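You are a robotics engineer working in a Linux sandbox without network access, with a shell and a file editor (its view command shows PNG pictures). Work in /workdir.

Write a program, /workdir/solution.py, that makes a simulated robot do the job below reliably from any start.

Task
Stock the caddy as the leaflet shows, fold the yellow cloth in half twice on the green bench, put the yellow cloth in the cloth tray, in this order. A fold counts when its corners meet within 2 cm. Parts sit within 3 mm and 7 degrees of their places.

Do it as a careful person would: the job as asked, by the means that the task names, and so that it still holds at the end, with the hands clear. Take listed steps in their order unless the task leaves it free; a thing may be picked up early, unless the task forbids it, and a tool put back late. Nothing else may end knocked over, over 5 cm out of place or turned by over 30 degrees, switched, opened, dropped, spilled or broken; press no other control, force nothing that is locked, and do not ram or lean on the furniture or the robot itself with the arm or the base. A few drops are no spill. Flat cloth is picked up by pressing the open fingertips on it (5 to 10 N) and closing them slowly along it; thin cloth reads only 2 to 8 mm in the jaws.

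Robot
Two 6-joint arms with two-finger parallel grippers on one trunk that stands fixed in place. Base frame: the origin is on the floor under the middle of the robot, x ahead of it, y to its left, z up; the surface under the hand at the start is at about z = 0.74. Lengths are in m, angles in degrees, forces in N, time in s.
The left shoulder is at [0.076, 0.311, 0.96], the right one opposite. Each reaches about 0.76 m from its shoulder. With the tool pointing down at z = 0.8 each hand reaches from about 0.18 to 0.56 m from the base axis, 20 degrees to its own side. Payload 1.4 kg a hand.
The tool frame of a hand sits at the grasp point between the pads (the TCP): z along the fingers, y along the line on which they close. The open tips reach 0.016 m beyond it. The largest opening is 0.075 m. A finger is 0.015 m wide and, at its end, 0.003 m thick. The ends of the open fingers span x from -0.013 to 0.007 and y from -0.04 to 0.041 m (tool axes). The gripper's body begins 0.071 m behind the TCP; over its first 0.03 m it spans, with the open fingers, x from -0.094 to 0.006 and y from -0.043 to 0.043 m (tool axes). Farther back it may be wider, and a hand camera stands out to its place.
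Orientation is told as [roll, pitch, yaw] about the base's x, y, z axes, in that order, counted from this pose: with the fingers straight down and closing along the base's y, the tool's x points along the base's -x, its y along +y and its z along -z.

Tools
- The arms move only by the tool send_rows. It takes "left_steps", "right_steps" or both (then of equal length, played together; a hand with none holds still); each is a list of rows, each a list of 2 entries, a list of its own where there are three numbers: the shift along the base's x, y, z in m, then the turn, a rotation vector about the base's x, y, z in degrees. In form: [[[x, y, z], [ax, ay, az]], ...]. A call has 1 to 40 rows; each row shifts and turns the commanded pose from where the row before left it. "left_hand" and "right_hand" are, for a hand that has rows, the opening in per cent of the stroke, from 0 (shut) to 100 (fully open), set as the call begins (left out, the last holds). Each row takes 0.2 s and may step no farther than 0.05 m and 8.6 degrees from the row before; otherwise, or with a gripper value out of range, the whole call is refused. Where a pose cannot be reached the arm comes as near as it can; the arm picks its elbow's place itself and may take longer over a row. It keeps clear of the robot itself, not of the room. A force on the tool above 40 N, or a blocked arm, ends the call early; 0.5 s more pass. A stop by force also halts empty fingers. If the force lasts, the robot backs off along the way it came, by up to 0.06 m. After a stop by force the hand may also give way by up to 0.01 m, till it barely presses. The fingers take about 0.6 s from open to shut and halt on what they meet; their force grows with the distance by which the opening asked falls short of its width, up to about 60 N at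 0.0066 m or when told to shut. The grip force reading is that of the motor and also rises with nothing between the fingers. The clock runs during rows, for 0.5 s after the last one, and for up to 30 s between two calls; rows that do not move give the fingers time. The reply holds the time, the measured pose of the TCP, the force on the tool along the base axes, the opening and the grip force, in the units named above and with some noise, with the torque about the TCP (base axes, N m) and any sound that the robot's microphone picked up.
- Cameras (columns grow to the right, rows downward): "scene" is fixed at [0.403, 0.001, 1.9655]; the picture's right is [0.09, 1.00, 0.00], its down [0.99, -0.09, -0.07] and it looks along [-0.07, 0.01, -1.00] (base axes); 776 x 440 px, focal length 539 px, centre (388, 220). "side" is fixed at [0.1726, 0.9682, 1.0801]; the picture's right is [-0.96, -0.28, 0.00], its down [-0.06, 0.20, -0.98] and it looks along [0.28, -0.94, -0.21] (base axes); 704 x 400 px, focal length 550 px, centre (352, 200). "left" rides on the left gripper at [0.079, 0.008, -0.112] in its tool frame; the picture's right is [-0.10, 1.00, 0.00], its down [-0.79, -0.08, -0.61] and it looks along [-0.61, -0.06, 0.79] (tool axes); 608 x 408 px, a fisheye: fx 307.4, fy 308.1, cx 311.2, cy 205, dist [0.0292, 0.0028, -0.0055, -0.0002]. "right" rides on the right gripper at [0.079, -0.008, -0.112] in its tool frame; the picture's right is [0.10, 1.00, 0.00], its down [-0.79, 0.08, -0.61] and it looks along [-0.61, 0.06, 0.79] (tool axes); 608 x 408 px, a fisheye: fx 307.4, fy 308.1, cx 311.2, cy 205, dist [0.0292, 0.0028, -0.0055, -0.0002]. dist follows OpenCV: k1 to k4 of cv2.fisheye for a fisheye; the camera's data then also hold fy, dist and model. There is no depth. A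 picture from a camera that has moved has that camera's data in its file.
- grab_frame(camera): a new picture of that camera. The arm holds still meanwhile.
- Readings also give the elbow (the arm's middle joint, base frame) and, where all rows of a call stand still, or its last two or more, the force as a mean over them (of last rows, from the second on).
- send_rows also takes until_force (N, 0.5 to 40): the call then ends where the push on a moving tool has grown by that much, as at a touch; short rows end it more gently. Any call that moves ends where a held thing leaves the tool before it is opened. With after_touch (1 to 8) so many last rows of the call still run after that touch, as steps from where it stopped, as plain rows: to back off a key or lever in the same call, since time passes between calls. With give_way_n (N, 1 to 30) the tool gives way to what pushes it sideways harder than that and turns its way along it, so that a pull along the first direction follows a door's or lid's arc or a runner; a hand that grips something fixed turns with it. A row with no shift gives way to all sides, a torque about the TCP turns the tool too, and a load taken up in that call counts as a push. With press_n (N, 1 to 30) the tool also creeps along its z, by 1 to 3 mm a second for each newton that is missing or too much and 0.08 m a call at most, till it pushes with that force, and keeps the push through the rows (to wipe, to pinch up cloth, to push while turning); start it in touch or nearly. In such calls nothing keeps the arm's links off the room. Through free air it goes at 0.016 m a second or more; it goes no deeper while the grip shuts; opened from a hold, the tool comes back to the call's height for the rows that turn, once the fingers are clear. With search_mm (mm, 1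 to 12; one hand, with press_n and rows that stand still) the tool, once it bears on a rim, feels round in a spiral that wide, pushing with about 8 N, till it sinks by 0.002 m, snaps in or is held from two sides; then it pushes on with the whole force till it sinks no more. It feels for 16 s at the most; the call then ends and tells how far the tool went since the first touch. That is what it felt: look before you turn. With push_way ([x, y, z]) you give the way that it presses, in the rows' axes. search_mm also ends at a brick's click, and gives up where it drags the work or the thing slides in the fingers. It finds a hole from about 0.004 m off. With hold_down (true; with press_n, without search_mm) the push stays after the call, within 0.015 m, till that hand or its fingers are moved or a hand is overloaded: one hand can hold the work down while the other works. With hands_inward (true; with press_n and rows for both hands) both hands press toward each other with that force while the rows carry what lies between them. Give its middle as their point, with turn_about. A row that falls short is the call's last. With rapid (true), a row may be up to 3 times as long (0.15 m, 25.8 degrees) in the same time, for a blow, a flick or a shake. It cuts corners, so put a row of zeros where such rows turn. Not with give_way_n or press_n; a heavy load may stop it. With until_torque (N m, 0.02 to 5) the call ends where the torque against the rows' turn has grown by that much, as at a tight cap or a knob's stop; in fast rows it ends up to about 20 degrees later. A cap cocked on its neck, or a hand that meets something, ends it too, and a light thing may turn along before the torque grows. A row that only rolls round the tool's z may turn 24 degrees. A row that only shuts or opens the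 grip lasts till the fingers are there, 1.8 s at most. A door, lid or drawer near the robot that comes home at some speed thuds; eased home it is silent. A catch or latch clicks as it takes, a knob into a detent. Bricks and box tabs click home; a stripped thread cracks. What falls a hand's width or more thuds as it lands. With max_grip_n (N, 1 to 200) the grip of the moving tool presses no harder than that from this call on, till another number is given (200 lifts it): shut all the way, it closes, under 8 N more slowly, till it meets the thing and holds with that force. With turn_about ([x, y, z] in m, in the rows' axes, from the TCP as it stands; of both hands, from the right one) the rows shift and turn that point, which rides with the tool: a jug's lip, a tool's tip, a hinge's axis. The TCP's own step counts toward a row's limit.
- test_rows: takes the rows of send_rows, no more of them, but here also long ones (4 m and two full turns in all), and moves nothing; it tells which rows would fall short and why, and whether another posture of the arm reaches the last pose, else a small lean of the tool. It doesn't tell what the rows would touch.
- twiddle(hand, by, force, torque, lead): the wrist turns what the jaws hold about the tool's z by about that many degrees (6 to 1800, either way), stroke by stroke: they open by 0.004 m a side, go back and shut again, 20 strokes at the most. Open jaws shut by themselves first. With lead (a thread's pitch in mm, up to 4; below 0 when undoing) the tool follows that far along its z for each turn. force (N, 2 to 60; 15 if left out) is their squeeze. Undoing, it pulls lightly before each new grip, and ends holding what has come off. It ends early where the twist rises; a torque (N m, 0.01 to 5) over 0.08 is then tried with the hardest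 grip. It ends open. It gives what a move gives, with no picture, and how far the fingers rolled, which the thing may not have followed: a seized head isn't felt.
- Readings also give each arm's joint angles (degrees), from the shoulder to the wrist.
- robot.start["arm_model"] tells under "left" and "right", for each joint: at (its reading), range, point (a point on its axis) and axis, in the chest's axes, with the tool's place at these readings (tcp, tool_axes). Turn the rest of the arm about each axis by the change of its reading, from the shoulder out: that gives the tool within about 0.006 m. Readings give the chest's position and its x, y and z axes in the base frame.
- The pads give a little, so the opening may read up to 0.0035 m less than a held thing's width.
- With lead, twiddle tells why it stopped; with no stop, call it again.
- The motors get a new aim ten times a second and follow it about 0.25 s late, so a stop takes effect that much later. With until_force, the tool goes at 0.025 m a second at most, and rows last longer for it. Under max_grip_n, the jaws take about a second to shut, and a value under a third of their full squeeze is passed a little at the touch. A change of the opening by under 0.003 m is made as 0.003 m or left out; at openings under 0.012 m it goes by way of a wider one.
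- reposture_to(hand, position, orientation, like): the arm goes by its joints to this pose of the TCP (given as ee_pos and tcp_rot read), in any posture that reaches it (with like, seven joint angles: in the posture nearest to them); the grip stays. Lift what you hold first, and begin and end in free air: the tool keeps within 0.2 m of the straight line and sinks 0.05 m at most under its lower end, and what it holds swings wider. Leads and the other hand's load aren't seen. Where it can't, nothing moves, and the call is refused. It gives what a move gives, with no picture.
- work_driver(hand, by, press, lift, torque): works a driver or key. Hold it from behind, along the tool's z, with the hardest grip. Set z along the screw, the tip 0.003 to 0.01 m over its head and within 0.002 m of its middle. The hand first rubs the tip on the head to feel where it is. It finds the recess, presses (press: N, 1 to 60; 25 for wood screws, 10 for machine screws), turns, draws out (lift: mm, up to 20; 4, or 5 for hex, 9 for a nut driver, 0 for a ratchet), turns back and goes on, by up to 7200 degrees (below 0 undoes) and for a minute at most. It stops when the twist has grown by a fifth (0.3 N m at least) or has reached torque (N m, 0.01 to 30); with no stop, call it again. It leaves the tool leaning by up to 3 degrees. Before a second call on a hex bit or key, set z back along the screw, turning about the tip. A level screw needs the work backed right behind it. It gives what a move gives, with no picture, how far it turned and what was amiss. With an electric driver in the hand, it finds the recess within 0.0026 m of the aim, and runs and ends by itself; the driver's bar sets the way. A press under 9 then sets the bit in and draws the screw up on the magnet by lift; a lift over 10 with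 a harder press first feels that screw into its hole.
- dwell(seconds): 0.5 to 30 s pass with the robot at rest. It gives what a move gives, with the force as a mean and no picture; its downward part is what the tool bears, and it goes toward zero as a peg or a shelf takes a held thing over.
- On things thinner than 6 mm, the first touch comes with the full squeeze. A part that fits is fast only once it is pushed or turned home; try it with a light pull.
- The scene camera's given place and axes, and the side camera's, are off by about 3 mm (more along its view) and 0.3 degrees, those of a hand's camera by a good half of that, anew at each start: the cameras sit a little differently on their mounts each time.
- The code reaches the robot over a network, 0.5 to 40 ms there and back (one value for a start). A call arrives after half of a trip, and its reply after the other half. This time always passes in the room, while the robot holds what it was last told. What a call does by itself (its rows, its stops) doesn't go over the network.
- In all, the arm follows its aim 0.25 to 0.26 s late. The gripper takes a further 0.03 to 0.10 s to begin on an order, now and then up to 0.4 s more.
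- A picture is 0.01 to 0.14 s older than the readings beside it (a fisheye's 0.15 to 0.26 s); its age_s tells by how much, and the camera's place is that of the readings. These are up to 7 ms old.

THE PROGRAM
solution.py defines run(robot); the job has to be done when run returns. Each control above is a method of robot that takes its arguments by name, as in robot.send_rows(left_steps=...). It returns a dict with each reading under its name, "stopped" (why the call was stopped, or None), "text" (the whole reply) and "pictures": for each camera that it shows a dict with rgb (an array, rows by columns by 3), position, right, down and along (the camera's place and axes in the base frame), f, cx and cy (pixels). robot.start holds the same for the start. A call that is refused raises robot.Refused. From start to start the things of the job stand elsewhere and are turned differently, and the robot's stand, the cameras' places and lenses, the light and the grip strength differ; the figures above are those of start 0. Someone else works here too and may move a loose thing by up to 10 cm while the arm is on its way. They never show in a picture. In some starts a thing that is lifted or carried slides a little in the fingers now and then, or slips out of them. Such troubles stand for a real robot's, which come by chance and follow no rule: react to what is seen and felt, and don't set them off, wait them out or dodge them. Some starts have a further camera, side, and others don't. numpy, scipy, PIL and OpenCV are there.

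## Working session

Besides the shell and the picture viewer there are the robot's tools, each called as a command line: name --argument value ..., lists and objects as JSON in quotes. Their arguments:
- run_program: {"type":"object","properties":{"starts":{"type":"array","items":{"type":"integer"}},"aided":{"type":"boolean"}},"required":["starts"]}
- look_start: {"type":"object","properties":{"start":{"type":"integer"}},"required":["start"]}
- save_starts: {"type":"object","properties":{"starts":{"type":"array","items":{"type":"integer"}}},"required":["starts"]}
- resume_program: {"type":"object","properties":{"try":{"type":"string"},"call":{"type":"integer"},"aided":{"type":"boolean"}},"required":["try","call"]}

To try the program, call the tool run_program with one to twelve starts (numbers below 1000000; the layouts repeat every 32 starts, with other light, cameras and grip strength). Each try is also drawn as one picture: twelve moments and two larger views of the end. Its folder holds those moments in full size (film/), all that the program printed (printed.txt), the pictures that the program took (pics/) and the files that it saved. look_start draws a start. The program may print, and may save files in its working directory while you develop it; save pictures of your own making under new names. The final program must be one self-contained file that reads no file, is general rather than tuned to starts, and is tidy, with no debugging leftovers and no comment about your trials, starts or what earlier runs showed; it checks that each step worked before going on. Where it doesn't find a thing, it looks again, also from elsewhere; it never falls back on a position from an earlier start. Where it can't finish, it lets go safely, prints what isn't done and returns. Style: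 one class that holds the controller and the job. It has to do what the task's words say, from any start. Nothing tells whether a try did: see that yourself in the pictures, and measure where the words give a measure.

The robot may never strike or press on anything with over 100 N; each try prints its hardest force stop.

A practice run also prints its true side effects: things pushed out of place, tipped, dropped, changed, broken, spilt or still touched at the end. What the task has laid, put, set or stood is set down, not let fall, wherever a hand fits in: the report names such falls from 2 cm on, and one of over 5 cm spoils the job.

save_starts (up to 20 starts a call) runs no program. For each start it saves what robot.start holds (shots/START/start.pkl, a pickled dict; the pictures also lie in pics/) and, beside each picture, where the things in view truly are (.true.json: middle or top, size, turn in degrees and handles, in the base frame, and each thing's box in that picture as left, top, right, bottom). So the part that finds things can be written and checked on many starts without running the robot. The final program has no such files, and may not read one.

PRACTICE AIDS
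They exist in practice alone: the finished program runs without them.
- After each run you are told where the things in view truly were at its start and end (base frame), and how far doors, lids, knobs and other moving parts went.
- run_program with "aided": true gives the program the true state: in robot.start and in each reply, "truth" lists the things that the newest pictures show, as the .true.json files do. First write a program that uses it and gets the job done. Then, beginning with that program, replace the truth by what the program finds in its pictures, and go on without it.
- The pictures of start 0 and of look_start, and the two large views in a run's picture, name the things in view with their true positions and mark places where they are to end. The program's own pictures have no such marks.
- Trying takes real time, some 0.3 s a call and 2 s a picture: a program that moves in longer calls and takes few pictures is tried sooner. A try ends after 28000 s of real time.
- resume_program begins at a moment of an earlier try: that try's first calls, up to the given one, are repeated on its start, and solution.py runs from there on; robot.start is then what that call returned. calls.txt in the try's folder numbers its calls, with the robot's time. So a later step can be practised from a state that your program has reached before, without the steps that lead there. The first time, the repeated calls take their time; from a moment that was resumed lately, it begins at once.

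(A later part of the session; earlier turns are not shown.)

```bash
cd /workdir/src; cat e_cloth.py | head -330
```

```text
    # ---- seeing the cloth
    # Its corners are numbered anticlockwise, and edge k runs from corner k to the next. Edge 0 is the newest fold;
    # of the flat cloth, the edge on the right. The cloth's frame lies in its middle, with its x along edge 0.

    def corners(self, errors=None):
        return self.cloth + (self.errors if errors is None else errors)[self.slot["cloth"]].reshape(4, 3)

    def place_cloth(self, corners, doubt):
        """Starts afresh on corners that are about here."""
        slot, self.cloth = self.slot["cloth"], corners
        self.errors[slot] = self.doubt[slot] = self.doubt[:, slot] = 0
        self.doubt[slot, slot] = np.diag([doubt ** 2, doubt ** 2, 0] * 4)

    @staticmethod
    def edge_frame(corners, edge, corner):
        """A frame at one of an edge's corners, with its x pointing off the cloth."""
        return pose(corners[corner], rot_z(bearing(corners[(edge + 1) % 4] - corners[edge]) - np.pi / 2))

    def cloth_frame(self, corners):
        """The cloth's frame, whose y is the line of the next fold, and half of its spans."""
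        right, left = corners[:2].mean(0), corners[2:].mean(0)
        across = unit((left - right) * (1, 1, 0) if self.folds != 1 else np.cross(UP, corners[2] - corners[3]))
        half = np.array([norm(corners[2] - corners[3]), (left - right) @ across]) / 2
        return pose(np.r_[(left - half[1] * across)[:2], TABLE], rot_z(bearing(across) - np.pi / 2)), half

    def cloth_outline(self):
        """The points of the cloth's outline that are in clear view in the newest picture, and their normals."""
        mask_out(self.view, [apply(frame, lattice(*np.c_[-kind.half, kind.half], (0, kind.height))) for kind, frame in self.bodies("tray")])
        patch = cloth_patch(self.view)
        return np.zeros((2, 0, 3)) if patch is None else (patch.rim[patch.free], patch.normals[patch.free])

    def sight_cloth(self):
        """Learns from the cloth's outline near its corners in the newest picture. Gives the (corner, edge) pairs seen."""
        def offsets(errors, rays):
            eye = self.eye(camera, errors)
            rays = rays @ eye[:3, :3].T
            points = eye[:3, 3] + rays * (level - eye[2, 3]) / rays[..., 2:]
            return apply(inv(self.edge_frame(self.corners(errors), edge, corner)), points)

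        camera, seen, (points, normals) = self.view.camera, set(), self.cloth_outline()
        rays = apply(inv(self.view.pose), points)
        for span, corner, way in itertools.product(((0.045, 0.09), (0.006, 0.045)), range(4), (1, -1)):
            edge = (corner - (way < 0)) % 4
            frame, thickness = self.edge_frame(self.corners(), edge, corner), self.cloth[corner, 2] - self.ground
            beyond, _, above = apply(inv(frame), self.view.pose[:3, 3])
            level = self.ground + (thickness if beyond < 0 else 0.5 * MM)
            out, along, _ = offsets(self.errors, rays).T
            piece = np.flatnonzero((normals @ frame[:3, 0] > 0.85) & (way * along > span[0]) & (way * along < span[1]) & (abs(out) < 0.07))
            if len(piece) < 6:
                continue
            piece = piece[abs(out[piece] - np.sort(out[piece])[len(piece) // 2]) < 4 * MM]
            ray = rays[piece].mean(0)
            noise = 0.3 * thickness * (1 + abs(beyond) / above) + 0.04 * abs(along[piece].mean()) + 0.5 * norm(ray) / self.view.focal[0]
            if len(piece) >= 6 and self.learn(lambda errors: offsets(errors, ray)[0], noise, camera, "cloth"):
                seen.add((corner, edge))
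        self.say("SIGHT", camera, len(seen), *(self.corners()[:, :2] * 1000))
        return seen

    def survey_cloth(self):
        for _ in range(3):
            self.look_from_above()
            patch = cloth_patch(self.view)
            if patch is not None:
                options = [np.roll(corners_of(patch), k, 0) for k in range(4)]
                corners = min(options, key=lambda option: abs(wrap(bearing(option[1] - option[0]) - self.cloth_yaw)))
                self.place_cloth(corners + np.outer(self.ground - TABLE + MM * np.array(CORNER_HEIGHTS[self.folds]), UP), 0.02)
                self.sight_cloth()
                return self.corners()
        raise RuntimeError("the cloth is nowhere to be seen")

    # ---- planning the cloth's moves

    def bench_cost(self):
        """A function that tells how badly the cloth would lie on a rectangle, given by its frame and half its spans."""
        floor, things = room_map(self.overview, "bench", "yellow"), cKDTree(self.obstacles()[:, :2])

        def cost(frame, half):
            points = apply(frame, lattice(*np.linspace(-half, half, 11).T, [0]))
            room = min(floor(points).min() + 0.015, things.query(points[:, :2])[0].min())
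            return (max(0.02 - room, 0) / 0.008) ** 2

        return cost

    @staticmethod
    def between(start, end, share):
        return pose(start[:3, 3] + share * (end - start)[:3, 3], blend(start, end, share)[:3, :3])

    @staticmethod
    def fingertips(place, heading, tilt, roll=0.0):
        """The tool's pose with the tips of its leaning fingers at a place."""
        return pose(place, leaning(heading, tilt) @ rot_z(-roll)) @ pose(-TIP)

    @staticmethod
    def course_strain(hand, tools, obstacles, opening=0.04, every=1):
        """The strain of a way near the bench: the mean of some of its poses, and more if any of them is near a tall thing.

        To press on the bench, an arm must be neither stretched nor close to the body.
        """
        strain = 0
        for tool in tools[::every]:
            spare = body_margin(hand, tool) - 0.012, inverse(hand, tool)[2] - JOINT_LOW[2]
            if min(spare) <= 0 or strain == np.inf:
                return np.inf
            strain += strain_of(hand, shifted(tool, 8 * MM * UP), opening, obstacles) + (0.01 / spare[0]) ** 2 + (14 * DEG / spare[1]) ** 2
        tall = obstacles[obstacles[:, 2] > TABLE + 0.05][::2]
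        passed = np.concatenate([apply(inv(tool), tall) for tool in tools])
        room = hand_distance(passed[norm(passed + 0.09 * UP, axis=1) < 0.17], opening).min(initial=1)
        return strain / len(tools[::every]) + (12 * MM / max(room - 4 * MM, 1e-5)) ** 2

    def fold_grasp(self, hand, tilt, half_width):
        """A tool's pose in the fold's frame: at one end of the fold, leaning in along it, and closing across it."""
        return self.fingertips((0, SIDE[hand] * (half_width - PINCHES[self.folds].inset[hand == "right"]), 0), -SIDE[hand] * np.pi / 2, tilt)

    @staticmethod
    def laying(end):
        """A fold's poses from hanging to lying at end, with the cloth trailing along its x.

        The hanging edge is first swept along the bench, which draws all layers taut.
        """
        heights = np.r_[HANGING, 0.147, 0.135, np.linspace(0.122, LYING, 7)]
        trails = np.interp(heights, (LYING, 0.122, 0.147), (0, 0.11, 0.19))
        return [end @ pose((trail, 0, height), rot_y(-45 * DEG * (1 - 2 * height))) for trail, height in zip(trails, heights)]

    def plan_fold(self, fold, half, cost, obstacles):
        """The easiest way to pinch the cloth along the fold and lay it down near by."""
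        ends, best = [], Bag(strain=np.inf)
        for back, aside in itertools.product(np.arange(0, 0.19, 0.02), np.arange(-0.04, 0.05, 0.02)):
            end = fold @ pose((-back, aside, 0))
            lying = end @ pose((SHEET / 4, 0, 0))
            ends.append((cost(lying, np.array([SHEET / 4 + 0.01, half[1]])) + (norm(lying[:2, 3] - WORK_PLACE) / 0.08) ** 2, end))
        pinching = {hand: {tilt * DEG: k / 4 + self.course_strain(hand, [fold @ self.fold_grasp(hand, tilt * DEG, half[1])], obstacles)
                           for k, tilt in enumerate(PINCHES[self.folds].tilts)} for hand in HANDS}
        least = sum(min(strains.values()) for strains in pinching.values())
        for strain, end in sorted(ends, key=lambda option: option[0])[:16]:
            if strain + least >= best.strain:
                break
            tilts, laying = {}, self.laying(end)
            for hand in HANDS:
                ways = {tilt: [frame @ self.fold_grasp(hand, tilt, half[1]) for frame in laying] for tilt in pinching[hand]}
                strains = {tilt: first + self.course_strain(hand, ways[tilt] + [ways[tilt][-1] @ WITHDRAWN], obstacles, 0.02, 9)
                           for tilt, first in pinching[hand].items() if first < np.inf}
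                tilts[hand] = min(strains, key=strains.get)
                strain += strains[tilts[hand]]
            if strain < best.strain:
                best = Bag(strain=strain, tilts=tilts, end=end, laying=laying)
        best.strain += cost(fold, half)
        return best

    def plan_slide(self, start, half, cost, obstacles):
        """The best way to slide the cloth, under two pressing hands, to where it is easy to fold."""
        ends, best = [], Bag(strain=np.inf)
        for x, y, yaw in itertools.product(np.arange(-0.06, 0.07, 0.02), np.arange(-0.1, 0.11, 0.02), (-20, -10, 0, 10, 20)):
            end = pose((*(WORK_PLACE + (x, y)), TABLE), rot_z(yaw * DEG))
            effort = norm(difference(start, end) / (0.2, 0.2, 1, 1, 1, 1.5)) ** 2 + 0.2 * cost(self.between(start, end, 0.6), half)
            ends.append((effort + cost(end, half) + (np.hypot(x, y) / 0.08) ** 2 + (yaw / 20) ** 2, effort, end))
        spots, spread = SMOOTHING if self.rumpled else SLIDING[self.folds]
        spots = np.array(spots) * (-1 if self.folds and start[1, 0] > 0.3 else 1, 1, 1)
        for _, strain, end in sorted(ends, key=lambda option: option[0])[:20]:
            strain += self.plan_fold(end, half, cost, obstacles).strain
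            if strain >= best.strain:
                continue
            shares, options = np.linspace(0, 1, 9), {hand: [] for hand in HANDS}
            for hand, spot in zip(HANDS, spots):
                places = [apply(self.between(start, end, share), spot * (1 + spread * share)) for share in shares]
                headings = np.array([bearing(place - SHOULDER[hand]) for place in places])
                rolls = difference(start, end)[5] * shares - headings
                for tilt, offset in itertools.product((10, 20, 30, 38), (0, -35, 35)):
                    tools = [self.fingertips(place, heading, tilt * DEG, roll - rolls[[0, -1]].mean() + offset * DEG)
                             for place, heading, roll in zip(places, headings, rolls)]
                    options[hand].append((self.course_strain(hand, tools, obstacles, 0, 4), tools))
                options[hand] = sorted(options[hand], key=lambda option: option[0])[:4]
            for (first, left), (second, right) in itertools.product(*options.values()):
                total = strain + 0.3 * (first + second)
                if total < best.strain:
                    total += (0.03 / max(min(map(hands_apart, left[::2], right[::2])) - 0.015, 1e-4)) ** 2
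                if total < best.strain:
                    best = Bag(strain=total, tools={"left": left, "right": right}, opening=0, end=end)
        return best

    # ---- handling the cloth

    def rise(self, hands, height=0.06):
        self.move({hand: shifted(self.frame(hand), height * UP) for hand in hands}, pace=0.02)

    def carry(self, tools, **options):
        """Moves the hands together through lists of poses."""
        self.follow({hand: [inverse(hand, tool) for tool in tools[hand]] for hand in tools}, **options)

    def close_in(self, goals):
        """Brings the hands down near to their goals, a function of the cloth's place, which they refine by looking."""
        def above(height):
            return {hand: shifted(tool, height * UP) for hand, tool in goals().items()}

        self.travel(above(0.1))
        for height in (0.05, 0.015):
            for hand in goals():
                self.look(hand)
                self.sight_cloth()
            self.move(above(height), pace=0.02)
        for hand in goals():
            self.look(hand)
            self.sight_cloth()

    def press(self, goals, push):
        """Lowers the fingertips onto the cloth, and only then bears down on it."""
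        self.carry({hand: [shifted(tool, 4 * MM * UP), tool, tool] for hand, tool in goals.items()}, pace=0.008, push=push, settle=2)

    def slide_cloth(self, slide):
        push = dict.fromkeys(slide.tools, -6 * UP)
        self.grip(dict.fromkeys(slide.tools, slide.opening))
        for hand, tools in slide.tools.items():
            self.travel({hand: shifted(tools[0], 0.04 * UP)})
        self.press({hand: tools[0] for hand, tools in slide.tools.items()}, push)
        self.carry({hand: tools[1:] for hand, tools in slide.tools.items()}, pace=0.012, push=push, pushing=True)
        self.rise(slide.tools)

    def set_tips(self, heights, **options):
        """Takes the fingertips straight up or down to these heights above the bench."""
        self.move({hand: shifted(self.frame(hand), (TABLE + height - apply(self.frame(hand), TIP)[2]) * UP)
                   for hand, height in zip(HANDS, heights)}, settle=2, **options)

    def draw_up(self, goals):
        """Presses both hands on the cloth, pulls it taut, draws it up between the fingers and eases off. Gives their poses."""
        pinch = PINCHES[self.folds]
        self.grip(dict.fromkeys(HANDS, pinch.opening))
        self.close_in(goals)
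        tools, down = goals(), dict.fromkeys(HANDS, -pinch.push * UP)
        self.press(tools, down)
        frame, half = self.cloth_frame(self.corners())
        slack = 0 if self.folds else max(SHEET / 2 - half[1], 0)
        tools = {hand: shifted(tools[hand], SIDE[hand] * slack * frame[:3, 1]) for hand in HANDS}
        self.move(tools, push={hand: down[hand] + SIDE[hand] * 3.5 * frame[:3, 1] for hand in HANDS}, pace=0.006)
        self.cl("touch")
        for hand in HANDS:
            self.learn(lambda errors: apply(self.frame(hand, errors), TIP)[2] - TABLE - (1.1 + 1.5 * self.folds) * MM, MM, hand)
        self.grip(dict(zip(HANDS, pinch.drawn)), force=GENTLE_GRIP, rows=12, fumbling=True)
        self.cl("tent")
        self.set_tips(pinch.eased, fumbling=True)
        self.cl("eased")
        return tools

    def raise_ridge(self, tools):
        """Pinches the doubled cloth at its closed edge, lifts both layers into a ridge, and sets the left hand astride that.

        Pinched flat at the open edge, only the top layer would follow the fingers.
        """
        self.grip({"left": RIDGE.opening, "right": 0}, force=GENTLE_GRIP, rows=5, fumbling=True)
        self.grip({"right": 0}, fumbling=True)
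        self.cl("seed")
        astride = shifted(tools["left"], self.cloth_frame(self.corners())[0][:3, :3] @ RIDGE.clamp)
        for height in RIDGE.heights:
            self.move({"left": astride, "right": shifted(tools["right"], height * UP)}, pace=0.012, fumbling=True)
        self.cl("arch", "left")

    def pinch(self, goals):
        """Pinches the cloth with both hands, and lets it go again if the jaws do not read all its layers."""
        tools = self.draw_up(goals)
        if self.folds:
            self.raise_ridge(tools)
        self.grip(dict.fromkeys(["left"] if self.folds else HANDS, 0), force=GENTLE_GRIP, rows=5, fumbling=True)
        self.cl("soft")
        gaps = [self.arms[hand].gap for hand in HANDS]
        self.grip(dict.fromkeys(HANDS, 0), fumbling=True)
        self.say("PINCH", *["%s soft %.1f firm %.1f %s" % (hand, gap * 1000, self.arms[hand].gap * 1000, self.arms[hand].force) for hand, gap in zip(HANDS, gaps)])
        self.cl("pinched", *HANDS)
        held = max(gaps) < BUNCHED and all(self.arms[hand].gap > least for hand, least in zip(HANDS, PINCHES[self.folds].least)) and not self.redo()
        if not held and self.bad_pinches < 4:
            self.bad_pinches += 1
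            self.unpinch(tools)
            raise RuntimeError("the fingers did not get all layers of the cloth")

    def unpinch(self, tools):
        """Undoes a pinch: the fingers press where they did before, and spread the cloth out as they open."""
        pinch, self.rumpled = PINCHES[self.folds], self.folds > 0
        self.move({hand: shifted(tool, 8 * MM * UP) for hand, tool in tools.items()}, pace=0.012, fumbling=True)
        self.grip(dict(zip(HANDS, pinch.drawn)), rows=3, fumbling=True)
        self.press(tools, dict.fromkeys(HANDS, -pinch.push / 2 * UP))
        self.grip(dict.fromkeys(HANDS, pinch.spread), rows=4)
        self.rise(HANDS, 0.05)
        self.cl("undone", "left")

    def make_room(self):
        """Slides the cloth to where both hands can fold it, smoothing it if it is rumpled, and gives the plan for the fold."""
        for attempt in range(4):
            (frame, half), cost, obstacles = self.cloth_frame(self.survey_cloth()), self.bench_cost(), self.obstacles()
            self.cl("survey")
            plan = self.plan_fold(frame, half, cost, obstacles)
            self.say("HERE %.1f" % plan.strain, frame[:2, 3] * 1000, round(bearing(frame[:, 0]) / DEG), half * 2000)
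            if plan.strain < (6 if self.folds else 14) + 2 * attempt and not self.rumpled or attempt == 3:
                break
            slide = self.plan_slide(frame, half, cost, obstacles)
            if slide.strain >= (np.inf if self.rumpled else plan.strain - 2):
                break
            self.say("SLIDE %.1f" % slide.strain, slide.end[:2, 3] * 1000, round(bearing(slide.end[:, 0]) / DEG))
            self.rumpled = False
            self.slide_cloth(slide)
            self.cloth_yaw = bearing(slide.end[:, 0])
        if plan.strain == np.inf:
            raise RuntimeError("there is no room to fold the cloth")
        self.say("PLAN %.1f" % plan.strain, plan.end[:2, 3] * 1000, [round(t / DEG) for t in plan.tilts.values()])
        return plan

    def fold(self):
        """Pinches the cloth at both ends of its midline, lifts it till both halves hang, and lays it down sideways."""
        def goals():
            frame, half = self.cloth_frame(self.corners())
            return {hand: frame @ self.fold_grasp(hand, tilt, half[1]) for hand, tilt in plan.tilts.items()}

        def hold(hand, frame, stretch):
            if hand == "left" and self.folds:
                frame, stretch = frame @ pose(-RIDGE.deeper * UP), stretch + RIDGE.clamp[1]
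                frame[2, 3] = max(frame[2, 3], TABLE + LYING)
            return frame @ self.fold_grasp(hand, plan.tilts[hand], width + stretch)

        def take(frames, stretch=PINCHES[self.folds].stretch, **options):
            self.carry({hand: [hold(hand, frame, stretch) for frame in frames] for hand in HANDS}, **options)

        plan = self.make_room()
        self.pinch(goals)
        fold, half = self.cloth_frame(self.corners())
        width, path = half[1] if self.folds else SHEET / 2, plan.laying
        first, top = shifted(fold, (0.015 + self.folds * RIDGE.heights[-1]) * UP), shifted(fold, HANGING * UP)
        take([first], pace=0.008)
        take([blend(first, top, share) for share in np.linspace(0.25, 1, 4)], pace=0.025)
        take([blend(top, path[0], share) for share in np.linspace(0.125, 1, 8)], pace=0.025, settle=3)
        self.cl("lifted", *HANDS)
        take(path, pace=0.015)
        take(path[-1:], 0, pace=0.01)
        self.cl("laid", *HANDS)
```

```bash
cd /workdir/src; cat e_cloth.py | tail -n +331; cat f_main.py
```

```text
        self.grip(dict.fromkeys(HANDS, 0.025), rows=3)
        self.move({hand: self.frame(hand) @ WITHDRAWN for hand in HANDS}, pace=0.015)
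        self.rise(HANDS, 0.05)
        self.folds, self.cloth_yaw = self.folds + 1, bearing(plan.end[:, 0]) - np.pi / 2

    def spans(self):
        """Surveys the cloth and gives its two spans, the longer one first."""
        return np.sort(2 * self.cloth_frame(self.survey_cloth())[1])[::-1]

    def fold_cloth(self):
        self.survey_cloth()
        places = [self.corners().mean(0)] + [self.frame(name)[:3, 3] for name in self.things if name == "tray"]
        for place, side in itertools.product(places[::-1], (-0.25, 0.25)):
            self.peer("right", place, side)
            self.sight_cloth()
        for _ in range(8):
            self.attempt(self.fold)
            spans = self.spans()
            self.say("SPANS", spans * 1000)
            self.folds = int((spans < 0.75 * SHEET).sum())
            if self.folds == 2:
                break
        if spans[0] > SHEET / 2 + 0.03:
            raise RuntimeError("its corners do not meet")

    # ---- towing the cloth into the tray

    def tow_hold(self):
        """A frame at the corner where both folds meet, with its x along the cloth's diagonal."""
        corners = self.corners() * (1, 1, 0) + TABLE * UP
        return pose(corners[1], rot_z(bearing(unit(corners[0] - corners[1]) + unit(corners[2] - corners[1]))))

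    @staticmethod
    def run_up(askew):
        """How far from the tray's middle the cloth's must be, this far off its diagonal, to leave room for a finger."""
        return TOW.arm + 0.032 + TRAY.half[0] / np.cos(np.pi / 4 - abs(askew))

    @staticmethod
    def scooping(opening, depth):
        """The place of the fingertips in a fold's frame, with one of them this far in on top of the cloth."""
        return pose((depth, 0, 0.006), rot_y(-SCOOP_ROLL)) @ pose((-opening / 2, 0, 0))

    def plan_towing(self, middle, obstacles):
        """The easiest way to take the fold at the back of the frame middle, and to tow the cloth straight into the tray."""
        tray, best = self.frame("tray"), Bag(strain=np.inf)
        hold, way = middle @ pose((-TOW.arm, 0, 0)), (tray - middle)[:3, 3] * (1, 1, 0)
        skew, askew = wrap(bearing(-way) - bearing(middle[:, 0])), wrap(bearing(way) - bearing(tray[:, 0]) + np.pi / 4, np.pi / 2)
        if norm(way) < self.run_up(askew) - 0.012 or abs(skew) > 12 * DEG:
            return best
        start = apply(hold, (TOW.depth, 0, 0))
        end = middle[:3, 3] + way + (TOW.arm - TOW.depth + TOW.past) * unit(way) + TOW.left * np.cross(UP, unit(way))
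        length = norm(end - start)
        gone = np.r_[0.005, 0.015, np.linspace(0.03, length - 0.03, 8), length - 0.012, length]
        heights = np.interp(gone, (0, 0.03, length - 0.03, length - 0.012, length), (0.01, TOW.height, TOW.height, 0.03, 0.014))
        for heading, tilt in itertools.product((np.pi / 2, -np.pi / 2), (0, 12, 24, 36)):
            grasp = pose(-9 * MM * np.cos(tilt * DEG) * heading_vector(heading)) @ self.fingertips((0, 0, 0), heading, tilt * DEG)
            first = self.course_strain("right", [hold @ self.scooping(0.04, TOW.depth) @ grasp], obstacles)
            for k, roll in enumerate((30 * DEG, 15 * DEG)):
                strain = first + (tilt / 35) ** 2 + k
                if strain < best.strain:
                    tools = [pose(start + far * unit(end - start) + height * UP, hold[:3, :3] @ rot_z(skew * min(far / 0.06, 1))
                                  @ rot_y(-np.interp(far, (0, 0.03), (SCOOP_ROLL, roll)))) @ grasp for far, height in zip(gone, heights)]
                    strain += self.course_strain("right", tools, obstacles, 0.02, -3)
                if strain < best.strain:
                    best = Bag(strain=strain, grasp=grasp, tools=tools, yaw=bearing(-way))
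                    self.say_info = (round(skew / DEG), round(askew / DEG), round(norm(way) * 1000), round(heading), tilt, round(roll / DEG))
        best.strain += (skew / (4 * DEG)) ** 2 + (askew / (16 * DEG)) ** 2
        return best

    def plan_launch(self, start, cost, obstacles):
        """The best way to slide the folded cloth, under the open right hand, to where it can be towed from."""
        tray, half, best = self.frame("tray"), np.full(2, SHEET / 4), Bag(strain=np.inf)
        for quarter, askew in itertools.product(range(4), (0, -10, 10, -20, 20, -28, 28)):
            end = pose(np.r_[tray[:2, 3], TABLE], rot_z(bearing(tray[:, 0]) + (90 * quarter + askew + 45) * DEG))
            end = end @ pose((self.run_up(askew * DEG), 0, 0))
            frames = [self.between(start, end, share) for share in np.linspace(0, 1, 9)]
            strain = norm(difference(start, end) / (0.2, 0.2, 1, 1, 1, 1.5)) ** 2 + (askew / 16) ** 2
            costs = [cost(frame @ pose(rotation=rot_z(np.pi / 4)), half) for frame in frames[2::2]]
            strain += max(costs[:-1]) / 2 + costs[-1]
            if strain < best.strain:
                strain += self.plan_towing(end, obstacles).strain - (askew / 16) ** 2
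            for heading, tilt in itertools.product(range(0, 360, 30), (5, 16, 27, 38)):
                if strain < best.strain:
                    tools = [frame @ self.fingertips(6 * MM * UP, heading * DEG, tilt * DEG) for frame in frames]
                    total = strain + 0.3 * self.course_strain("right", tools, obstacles, SLIDING_OPENING, 2) + (tilt / 40) ** 2
                    if total < best.strain:
                        best = Bag(strain=total, tools={"right": tools}, opening=SLIDING_OPENING, end=end)
        return best

    def line_up(self):
        """Slides the folded cloth to where it can be towed into the tray, and gives the plan for that."""
        for attempt in range(4):
            self.survey_cloth()
            self.cl("LAUNCH" if attempt else "FOLD2")
            middle, obstacles = self.tow_hold() @ pose((TOW.arm, 0, 0)), self.obstacles()
            plan = self.plan_towing(middle, obstacles)
            self.say("HERE %.1f" % plan.strain, middle[:2, 3] * 1000, round(bearing(middle[:, 0]) / DEG))
            if plan.strain < 6 + 2 * attempt or attempt == 3:
                break
            slide = self.plan_launch(middle, self.bench_cost(), obstacles)
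            if slide.strain >= plan.strain - 1:
                break
            self.say("SLIDE %.1f" % slide.strain, slide.end[:2, 3] * 1000, round(bearing(slide.end[:, 0]) / DEG))
            self.slide_cloth(slide)
            self.cloth_yaw += bearing(slide.end[:, 0]) - bearing(middle[:, 0])
        if plan.strain == np.inf:
            raise RuntimeError("there is no way to the tray")
        self.say("PLAN3 %.1f" % plan.strain, self.say_info)
        return plan

    def scoop(self, grasp):
        """Grips the first fold: one finger stays on top of the cloth while the other slides in against the fold."""
        for depth in TOW.depth + np.array([0, 0.007, 0.014]):
            openings = np.linspace(depth + 0.016, 0.012, 5)
            self.grip({"right": openings[0]})
            self.close_in(lambda: {"right": self.tow_hold() @ self.scooping(openings[0], depth) @ grasp})
            tools = [self.tow_hold() @ self.scooping(opening, depth) @ grasp for opening in openings]
            self.press({"right": tools[0]}, {"right": -4 * UP})
            self.cl("touch", "right")
            push = {"right": 4 * (0.5 * self.tow_hold()[:3, 0] - UP)}
            for tool, opening in zip(tools[1:], openings[1:]):
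                self.carry({"right": [tool]}, push=push, pushing=True, fumbling=True, max_grip_n=15, right_hand=100 * opening / STROKE)
            self.grip({"right": 0}, force=15, rows=4, fumbling=True)
            self.grip({"right": 0}, fumbling=True)
            self.say("PINCH %.1f" % (self.arms["right"].gap * 1000))
            self.cl("pinched", "right")
            if self.arms["right"].gap > 1.2 * MM:
                return
            self.grip({"right": 0.03})
            self.rise(["right"], 0.04)
        raise RuntimeError("the fingers do not get hold of the folded cloth")

    def tow(self):
        """Tows the folded cloth straight over the tray's rim, which keeps its layers together."""
        plan, tray = self.line_up(), self.frame("tray")
        self.scoop(plan.grasp)
        if "tray" not in self.look("scene") and self.find("tray", 0.14) and norm((self.frame("tray") - tray)[:2, 3]) > 0.015:
            raise RuntimeError("the tray has been moved")
        self.carry({"right": plan.tools}, pace=0.012)
        self.grip({"right": 0.03}, rows=3)
        self.cl("open")
        self.move({"right": self.frame("right") @ WITHDRAWN}, pace=0.015)
        self.rise(["right"], 0.05)
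        self.ground, self.cloth_yaw = TABLE + 4 * MM, plan.yaw

    def stow_cloth(self):
        if self.folds < 2:
            raise RuntimeError("it is not folded")
        if "tray" not in self.things:
            self.search_for("tray")
        for _ in range(3):
            self.attempt(self.tow)
            inside = abs(apply(inv(self.frame("tray")), self.survey_cloth())[:, :2]) - TRAY.half
            self.cl("TRAY")
            self.say("INSIDE", inside.max() * 1000)
            if inside.mean(0).max() < 0:
                break
        if inside.max() > 0.015:
            raise RuntimeError("it is not wholly inside")

    # ---- the whole job

    def hands_off(self):
        """Opens both hands from the cloth and lifts them. An item in the left hand stays there."""
        for hand, arm in self.arms.items():
            if not self.children(hand):
                self.grip({hand: max(arm.gap, 0.03)}, rows=3)
            if self.frame(hand)[2, 3] < TABLE + 0.12:
                self.rise([hand])

    def attempt(self, step, *arguments):
        """Does a step. If it goes wrong, frees the hands and gives what the trouble was."""
        try:
            step(*arguments)
        except (RuntimeError, self.robot.Refused) as trouble:
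            print(f"Setback: {trouble}.")
            with contextlib.suppress(RuntimeError, self.robot.Refused):
                self.hands_off()
            return trouble

    def work(self):
        for hand in HANDS:
            self.take_aim(hand)
        for title, step in (("stock the caddy", self.stock_caddy), ("fold the cloth in half twice", self.fold_cloth),
                            ("put the cloth in its tray", self.stow_cloth)):
            trouble = self.attempt(step)
            print(f"Not done: {title}; {trouble}." if trouble else f"Done: {title}.")
        self.attempt(self.park, *HANDS)


def run(robot):
    Job(robot).work()
```

```bash
cd /workdir; sed -n 112,165p runs/056_start2026/log.txt | cut -c1-220; echo; grep -n -i "torch\|Setback" runs/056_start2017/log.txt | head -30 | cut -c1-200
```

```text
[128 191] look left 2.2s cad 0.72/0.63/1.4; dro 0.60/0.58/0.7; air 0.85/0.85/2.1; fin 0.82/0.80/0.8; swa 0.79/0.69/2.7
[128 191]      at swab tube [ 3.2  0.5 37.9] tip 16.9 F [ 2.8 -0.4  1. ]
[130 195] look left 2.0s cad 0.74/0.72/1.1; tis 0.78/0.74/1.5; dro 0.55/0.46/2.3; air 0.83/0.83/0.3; fin 0.80/0.78/1.2; swa 0.71/0.71/1.4
[130 195]      at swab tube [-0.4  0.6 12. ] tip 0.7 F [-6.   0.1 -0.6]
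[132 197] SLID 0 -26 [-10.5   3.1  -1.8   2.1   8.1  -0. ] 0.74 0.00 0.69
[132 197] look left 2.8s cad 0.69/0.68/1.9; tis 0.74/0.70/1.8; dro 0.53/0.44/2.9; air 0.84/0.82/1.3; fin 0.77/0.76/1.7; swa 0.77/0.61/3.0
[132 197]      at swab tube [  1.3 -21.5   1.8] tip 16.8 F [-5.   0.2  1.1]
[134 201] << let_go ('swab tube',) None gap 31.6
[135 201] look left 2.5s cad 0.76/0.55/0.6; tis 0.87/0.70/0.6; dro 0.64/0.60/2.1; air 0.90/0.90/1.0; fin 0.80/0.77/0.7; swa 0.78/0.71/1.3
[135 201] << insert ('swab tube',) None gap 31.6
[135 201] == route inspection torch tilt 44 None 1.5s
[138 208] look left 2.7s cad 0.64/0.59/1.3; tis 0.87/0.84/1.3; dro 0.77/0.50/1.2; air 0.88/0.88/0.9; fin 0.82/0.74/1.2; swa 0.77/0.74/0.5; ins 0.79/0.79/1.6
[140 210] look left 1.9s cad 0.68/0.62/1.0; tis 0.81/0.78/1.2; dro 0.75/0.51/1.2; air 0.84/0.84/1.0; fin 0.89/0.82/0.9; swa 0.69/0.64/0.6; ins 0.79/0.79/1.3
[142 212] look left 1.6s cad 0.73/0.65/1.2; tis 0.82/0.79/1.2; dro 0.66/0.43/1.2; fin 0.76/0.67/0.6; swa 0.78/0.73/0.7; ins 0.73/0.70/1.4
[144 214] look left 1.7s cad 0.72/0.64/1.5; tis 0.82/0.79/1.1; dro 0.65/0.44/1.0; air 0.92/0.92/1.0; fin 0.73/0.66/0.5; swa 0.75/0.71/0.4; ins 0.88/0.86/5.6
[146 216] look left 1.6s cad 0.66/0.60/0.9; tis 0.85/0.82/1.0; dro 0.70/0.49/0.7; air 0.83/0.83/0.7; fin 0.84/0.75/0.5; swa 0.66/0.62/0.9; ins 0.89/0.87/1.4
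[146 216] << pick ('inspection torch',) True gap 20.6
[148 222] look left 2.9s cad! 0.20/0.14/3.6; tis! 0.27/0.19/4.1; dro! 0.29/0.14/2.2; air! 0.21/0.06/2.8; fin! 0.07/0.01/1.1; swa! 0.36/0.15/1.2; ins 0.87/0.59/0.9
[148 222]      at inspection torch [ 2.4 13.3 21.2] tip 4.1 F [ 3.5 -2.  -2.5]
[153 225] look left 8.2s cad 0.74/0.63/0.6; tis 0.92/0.86/0.7; dro 0.76/0.68/0.8; air 0.83/0.83/3.2; fin 0.81/0.78/0.8; swa 0.80/0.76/0.8; ins 0.87/0.57/0.8
[155 229] look left 2.2s cad 0.68/0.66/1.4; tis 0.83/0.77/1.4; dro 0.57/0.35/0.7; air 0.85/0.83/1.7; fin 0.77/0.67/2.0; swa 0.72/0.69/0.5
[155 229]      at inspection torch [-0.1 19.2 13.3] tip 12.7 F [-5.4  0.  -3.2]
[157 230] look left 2.0s cad 0.70/0.65/1.0; tis 0.84/0.77/1.4; dro 0.55/0.37/0.8; air 0.85/0.85/1.3; fin 0.77/0.72/1.9; swa 0.76/0.72/0.9
[157 230]      at inspection torch [ 0.  11.  19.3] tip 14.1 F [-6.3  2.5  1.3]
[159 236] look left 3.1s cad 0.67/0.60/0.8; tis 0.86/0.81/1.2; dro 0.55/0.38/1.4; air 0.84/0.84/2.4; fin 0.79/0.76/1.5; swa 0.76/0.69/0.9; ins 0.44/0.27/1.6
[159 236]      at inspection torch [ 2.6  9.4 10.8] tip 2.3 F [-2.6  1.6  0.5]
[161 238] look left 2.3s cad 0.68/0.65/1.4; tis 0.82/0.76/1.3; dro 0.54/0.34/1.2; air 0.85/0.85/2.0; fin 0.79/0.77/0.8; swa 0.72/0.67/1.0
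[161 238]      at inspection torch [ 3.2 10.9 -1. ] tip 2.5 F [-3.1  2.1  2. ]
[163 242] << let_go ('inspection torch',) None gap 28.6
[164 242] look left 2.2s cad 0.73/0.44/2.5; tis 0.93/0.75/0.4; dro 0.82/0.67/0.9; air 0.83/0.77/2.5; fin 0.82/0.78/1.0; swa 0.81/0.74/0.8; ins! 0.49/0.31/4.0
[166 244] look left 2.0s cad 0.66/0.60/1.3; tis 0.89/0.87/0.6; dro 0.71/0.50/1.1; air 0.85/0.85/2.0; fin 0.82/0.76/0.7; swa 0.85/0.83/0.9; ins 0.57/0.40/1.6
[168 248] look left 2.1s cad 0.68/0.62/1.2; tis 0.75/0.66/3.5; dro 0.83/0.65/1.5; air 0.88/0.87/0.7; fin 0.75/0.68/1.0; swa 0.82/0.76/0.7; ins! 0.41/0.32/1.2
[170 253] look left 2.5s cad 0.57/0.48/1.9; air 0.83/0.80/1.2; ins! 0.38/0.26/0.9
[172 260] look scene 1.4s cad 0.82/0.76/0.6; tra 0.77/0.76/1.3; tis 0.82/0.81/0.4; dro 0.76/0.60/0.8; air 0.89/0.87/0.7; fin 0.80/0.66/0.6; swa 0.85/0.83/0.5
[172 260] find inspection torch () {} False  []
[172 260] find inspection torch () {'lying': True} False  []
[174 268] look left 2.0s cad 0.66/0.63/0.8; tis 0.89/0.87/1.0; dro 0.74/0.52/0.9; air 0.81/0.79/1.5; fin 0.81/0.74/0.7; swa 0.85/0.81/0.5
[174 268] find inspection torch () {} False  []
[174 268] find inspection torch () {'lying': True} False  []
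[176 272] look left 1.9s cad 0.65/0.60/1.8; tis 0.78/0.69/2.4; dro 0.80/0.61/1.0; air 0.88/0.87/0.8; fin 0.78/0.71/0.9; swa 0.85/0.79/1.0
[176 272] find inspection torch () {} False  []
[176 272] find inspection torch () {'lying': True} False  []
[178 279] look left 2.5s cad 0.63/0.56/1.3; dro 0.75/0.41/0.7; air 0.83/0.76/1.7; swa 0.86/0.85/0.7
[178 279] find inspection torch () {} False  []
[178 279] find inspection torch () {'lying': True} False  []
[180 285] look left 2.7s 
[180 285] find inspection torch () {} False  []
[180 285] find inspection torch () {'lying': True} False  []
[182 291] look left 1.7s 
[182 291] find inspection torch () {} False  []
[182 291] find inspection torch () {'lying': True} False  []
[184 296] look left 2.3s 
[184 296] find inspection torch () {} False  []
[184 296] find inspection torch () {'lying': True} False  []

10:[4 6] find inspection torch () {} False  []
12:[6 14] find inspection torch () {} False  []
13:[6 14] find inspection torch () {'lying': True} True [223.4 186.  750.5] ['ins 0.63/0.63/0.6']
14:[6 14] << search_for ('inspection torch',) None gap 75.0
79:[82 114] << route ('inspection torch',) FAILED there is no way to take hold of the inspection torch
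80:PRINT Setback: there is no way to take hold of the inspection torch.
81:[84 140] << regain ('inspection torch',) None gap 41.1
82:[84 140] << route ('inspection torch',) FAILED there is no way to take hold of the inspection torch
83:PRINT Setback: there is no way to take hold of the inspection torch.
84:[86 166] << regain ('inspection torch',) None gap 53.2
85:[86 166] << route ('inspection torch',) FAILED there is no way to take hold of the inspection torch
86:PRINT Setback: there is no way to take hold of the inspection torch.
87:[87 191] << regain ('inspection torch',) None gap 65.3
88:[87 191] << route ('inspection torch',) FAILED there is no way to take hold of the inspection torch
89:PRINT Setback: there is no way to take hold of the inspection torch.
90:[88 216] << regain ('inspection torch',) None gap 75.0
91:[88 216] << route ('inspection torch',) FAILED there is no way to take hold of the inspection torch
92:PRINT Setback: there is no way to take hold of the inspection torch.
93:[89 242] << regain ('inspection torch',) None gap 75.0
94:[89 242] << route ('inspection torch',) FAILED there is no way to take hold of the inspection torch
95:PRINT Setback: there is no way to take hold of the inspection torch.
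153:PRINT Setback: it lacks the inspection torch.
154:PRINT Not done: stock the caddy; it lacks the inspection torch.
226:PRINT Setback: the fingers did not get all layers of the cloth.
300:RES A !there is no way to take hold of the inspection torc !there is no way to take hold of the inspection torc !there is no way to take hold of the inspection torc !there is no way to take hold o
```

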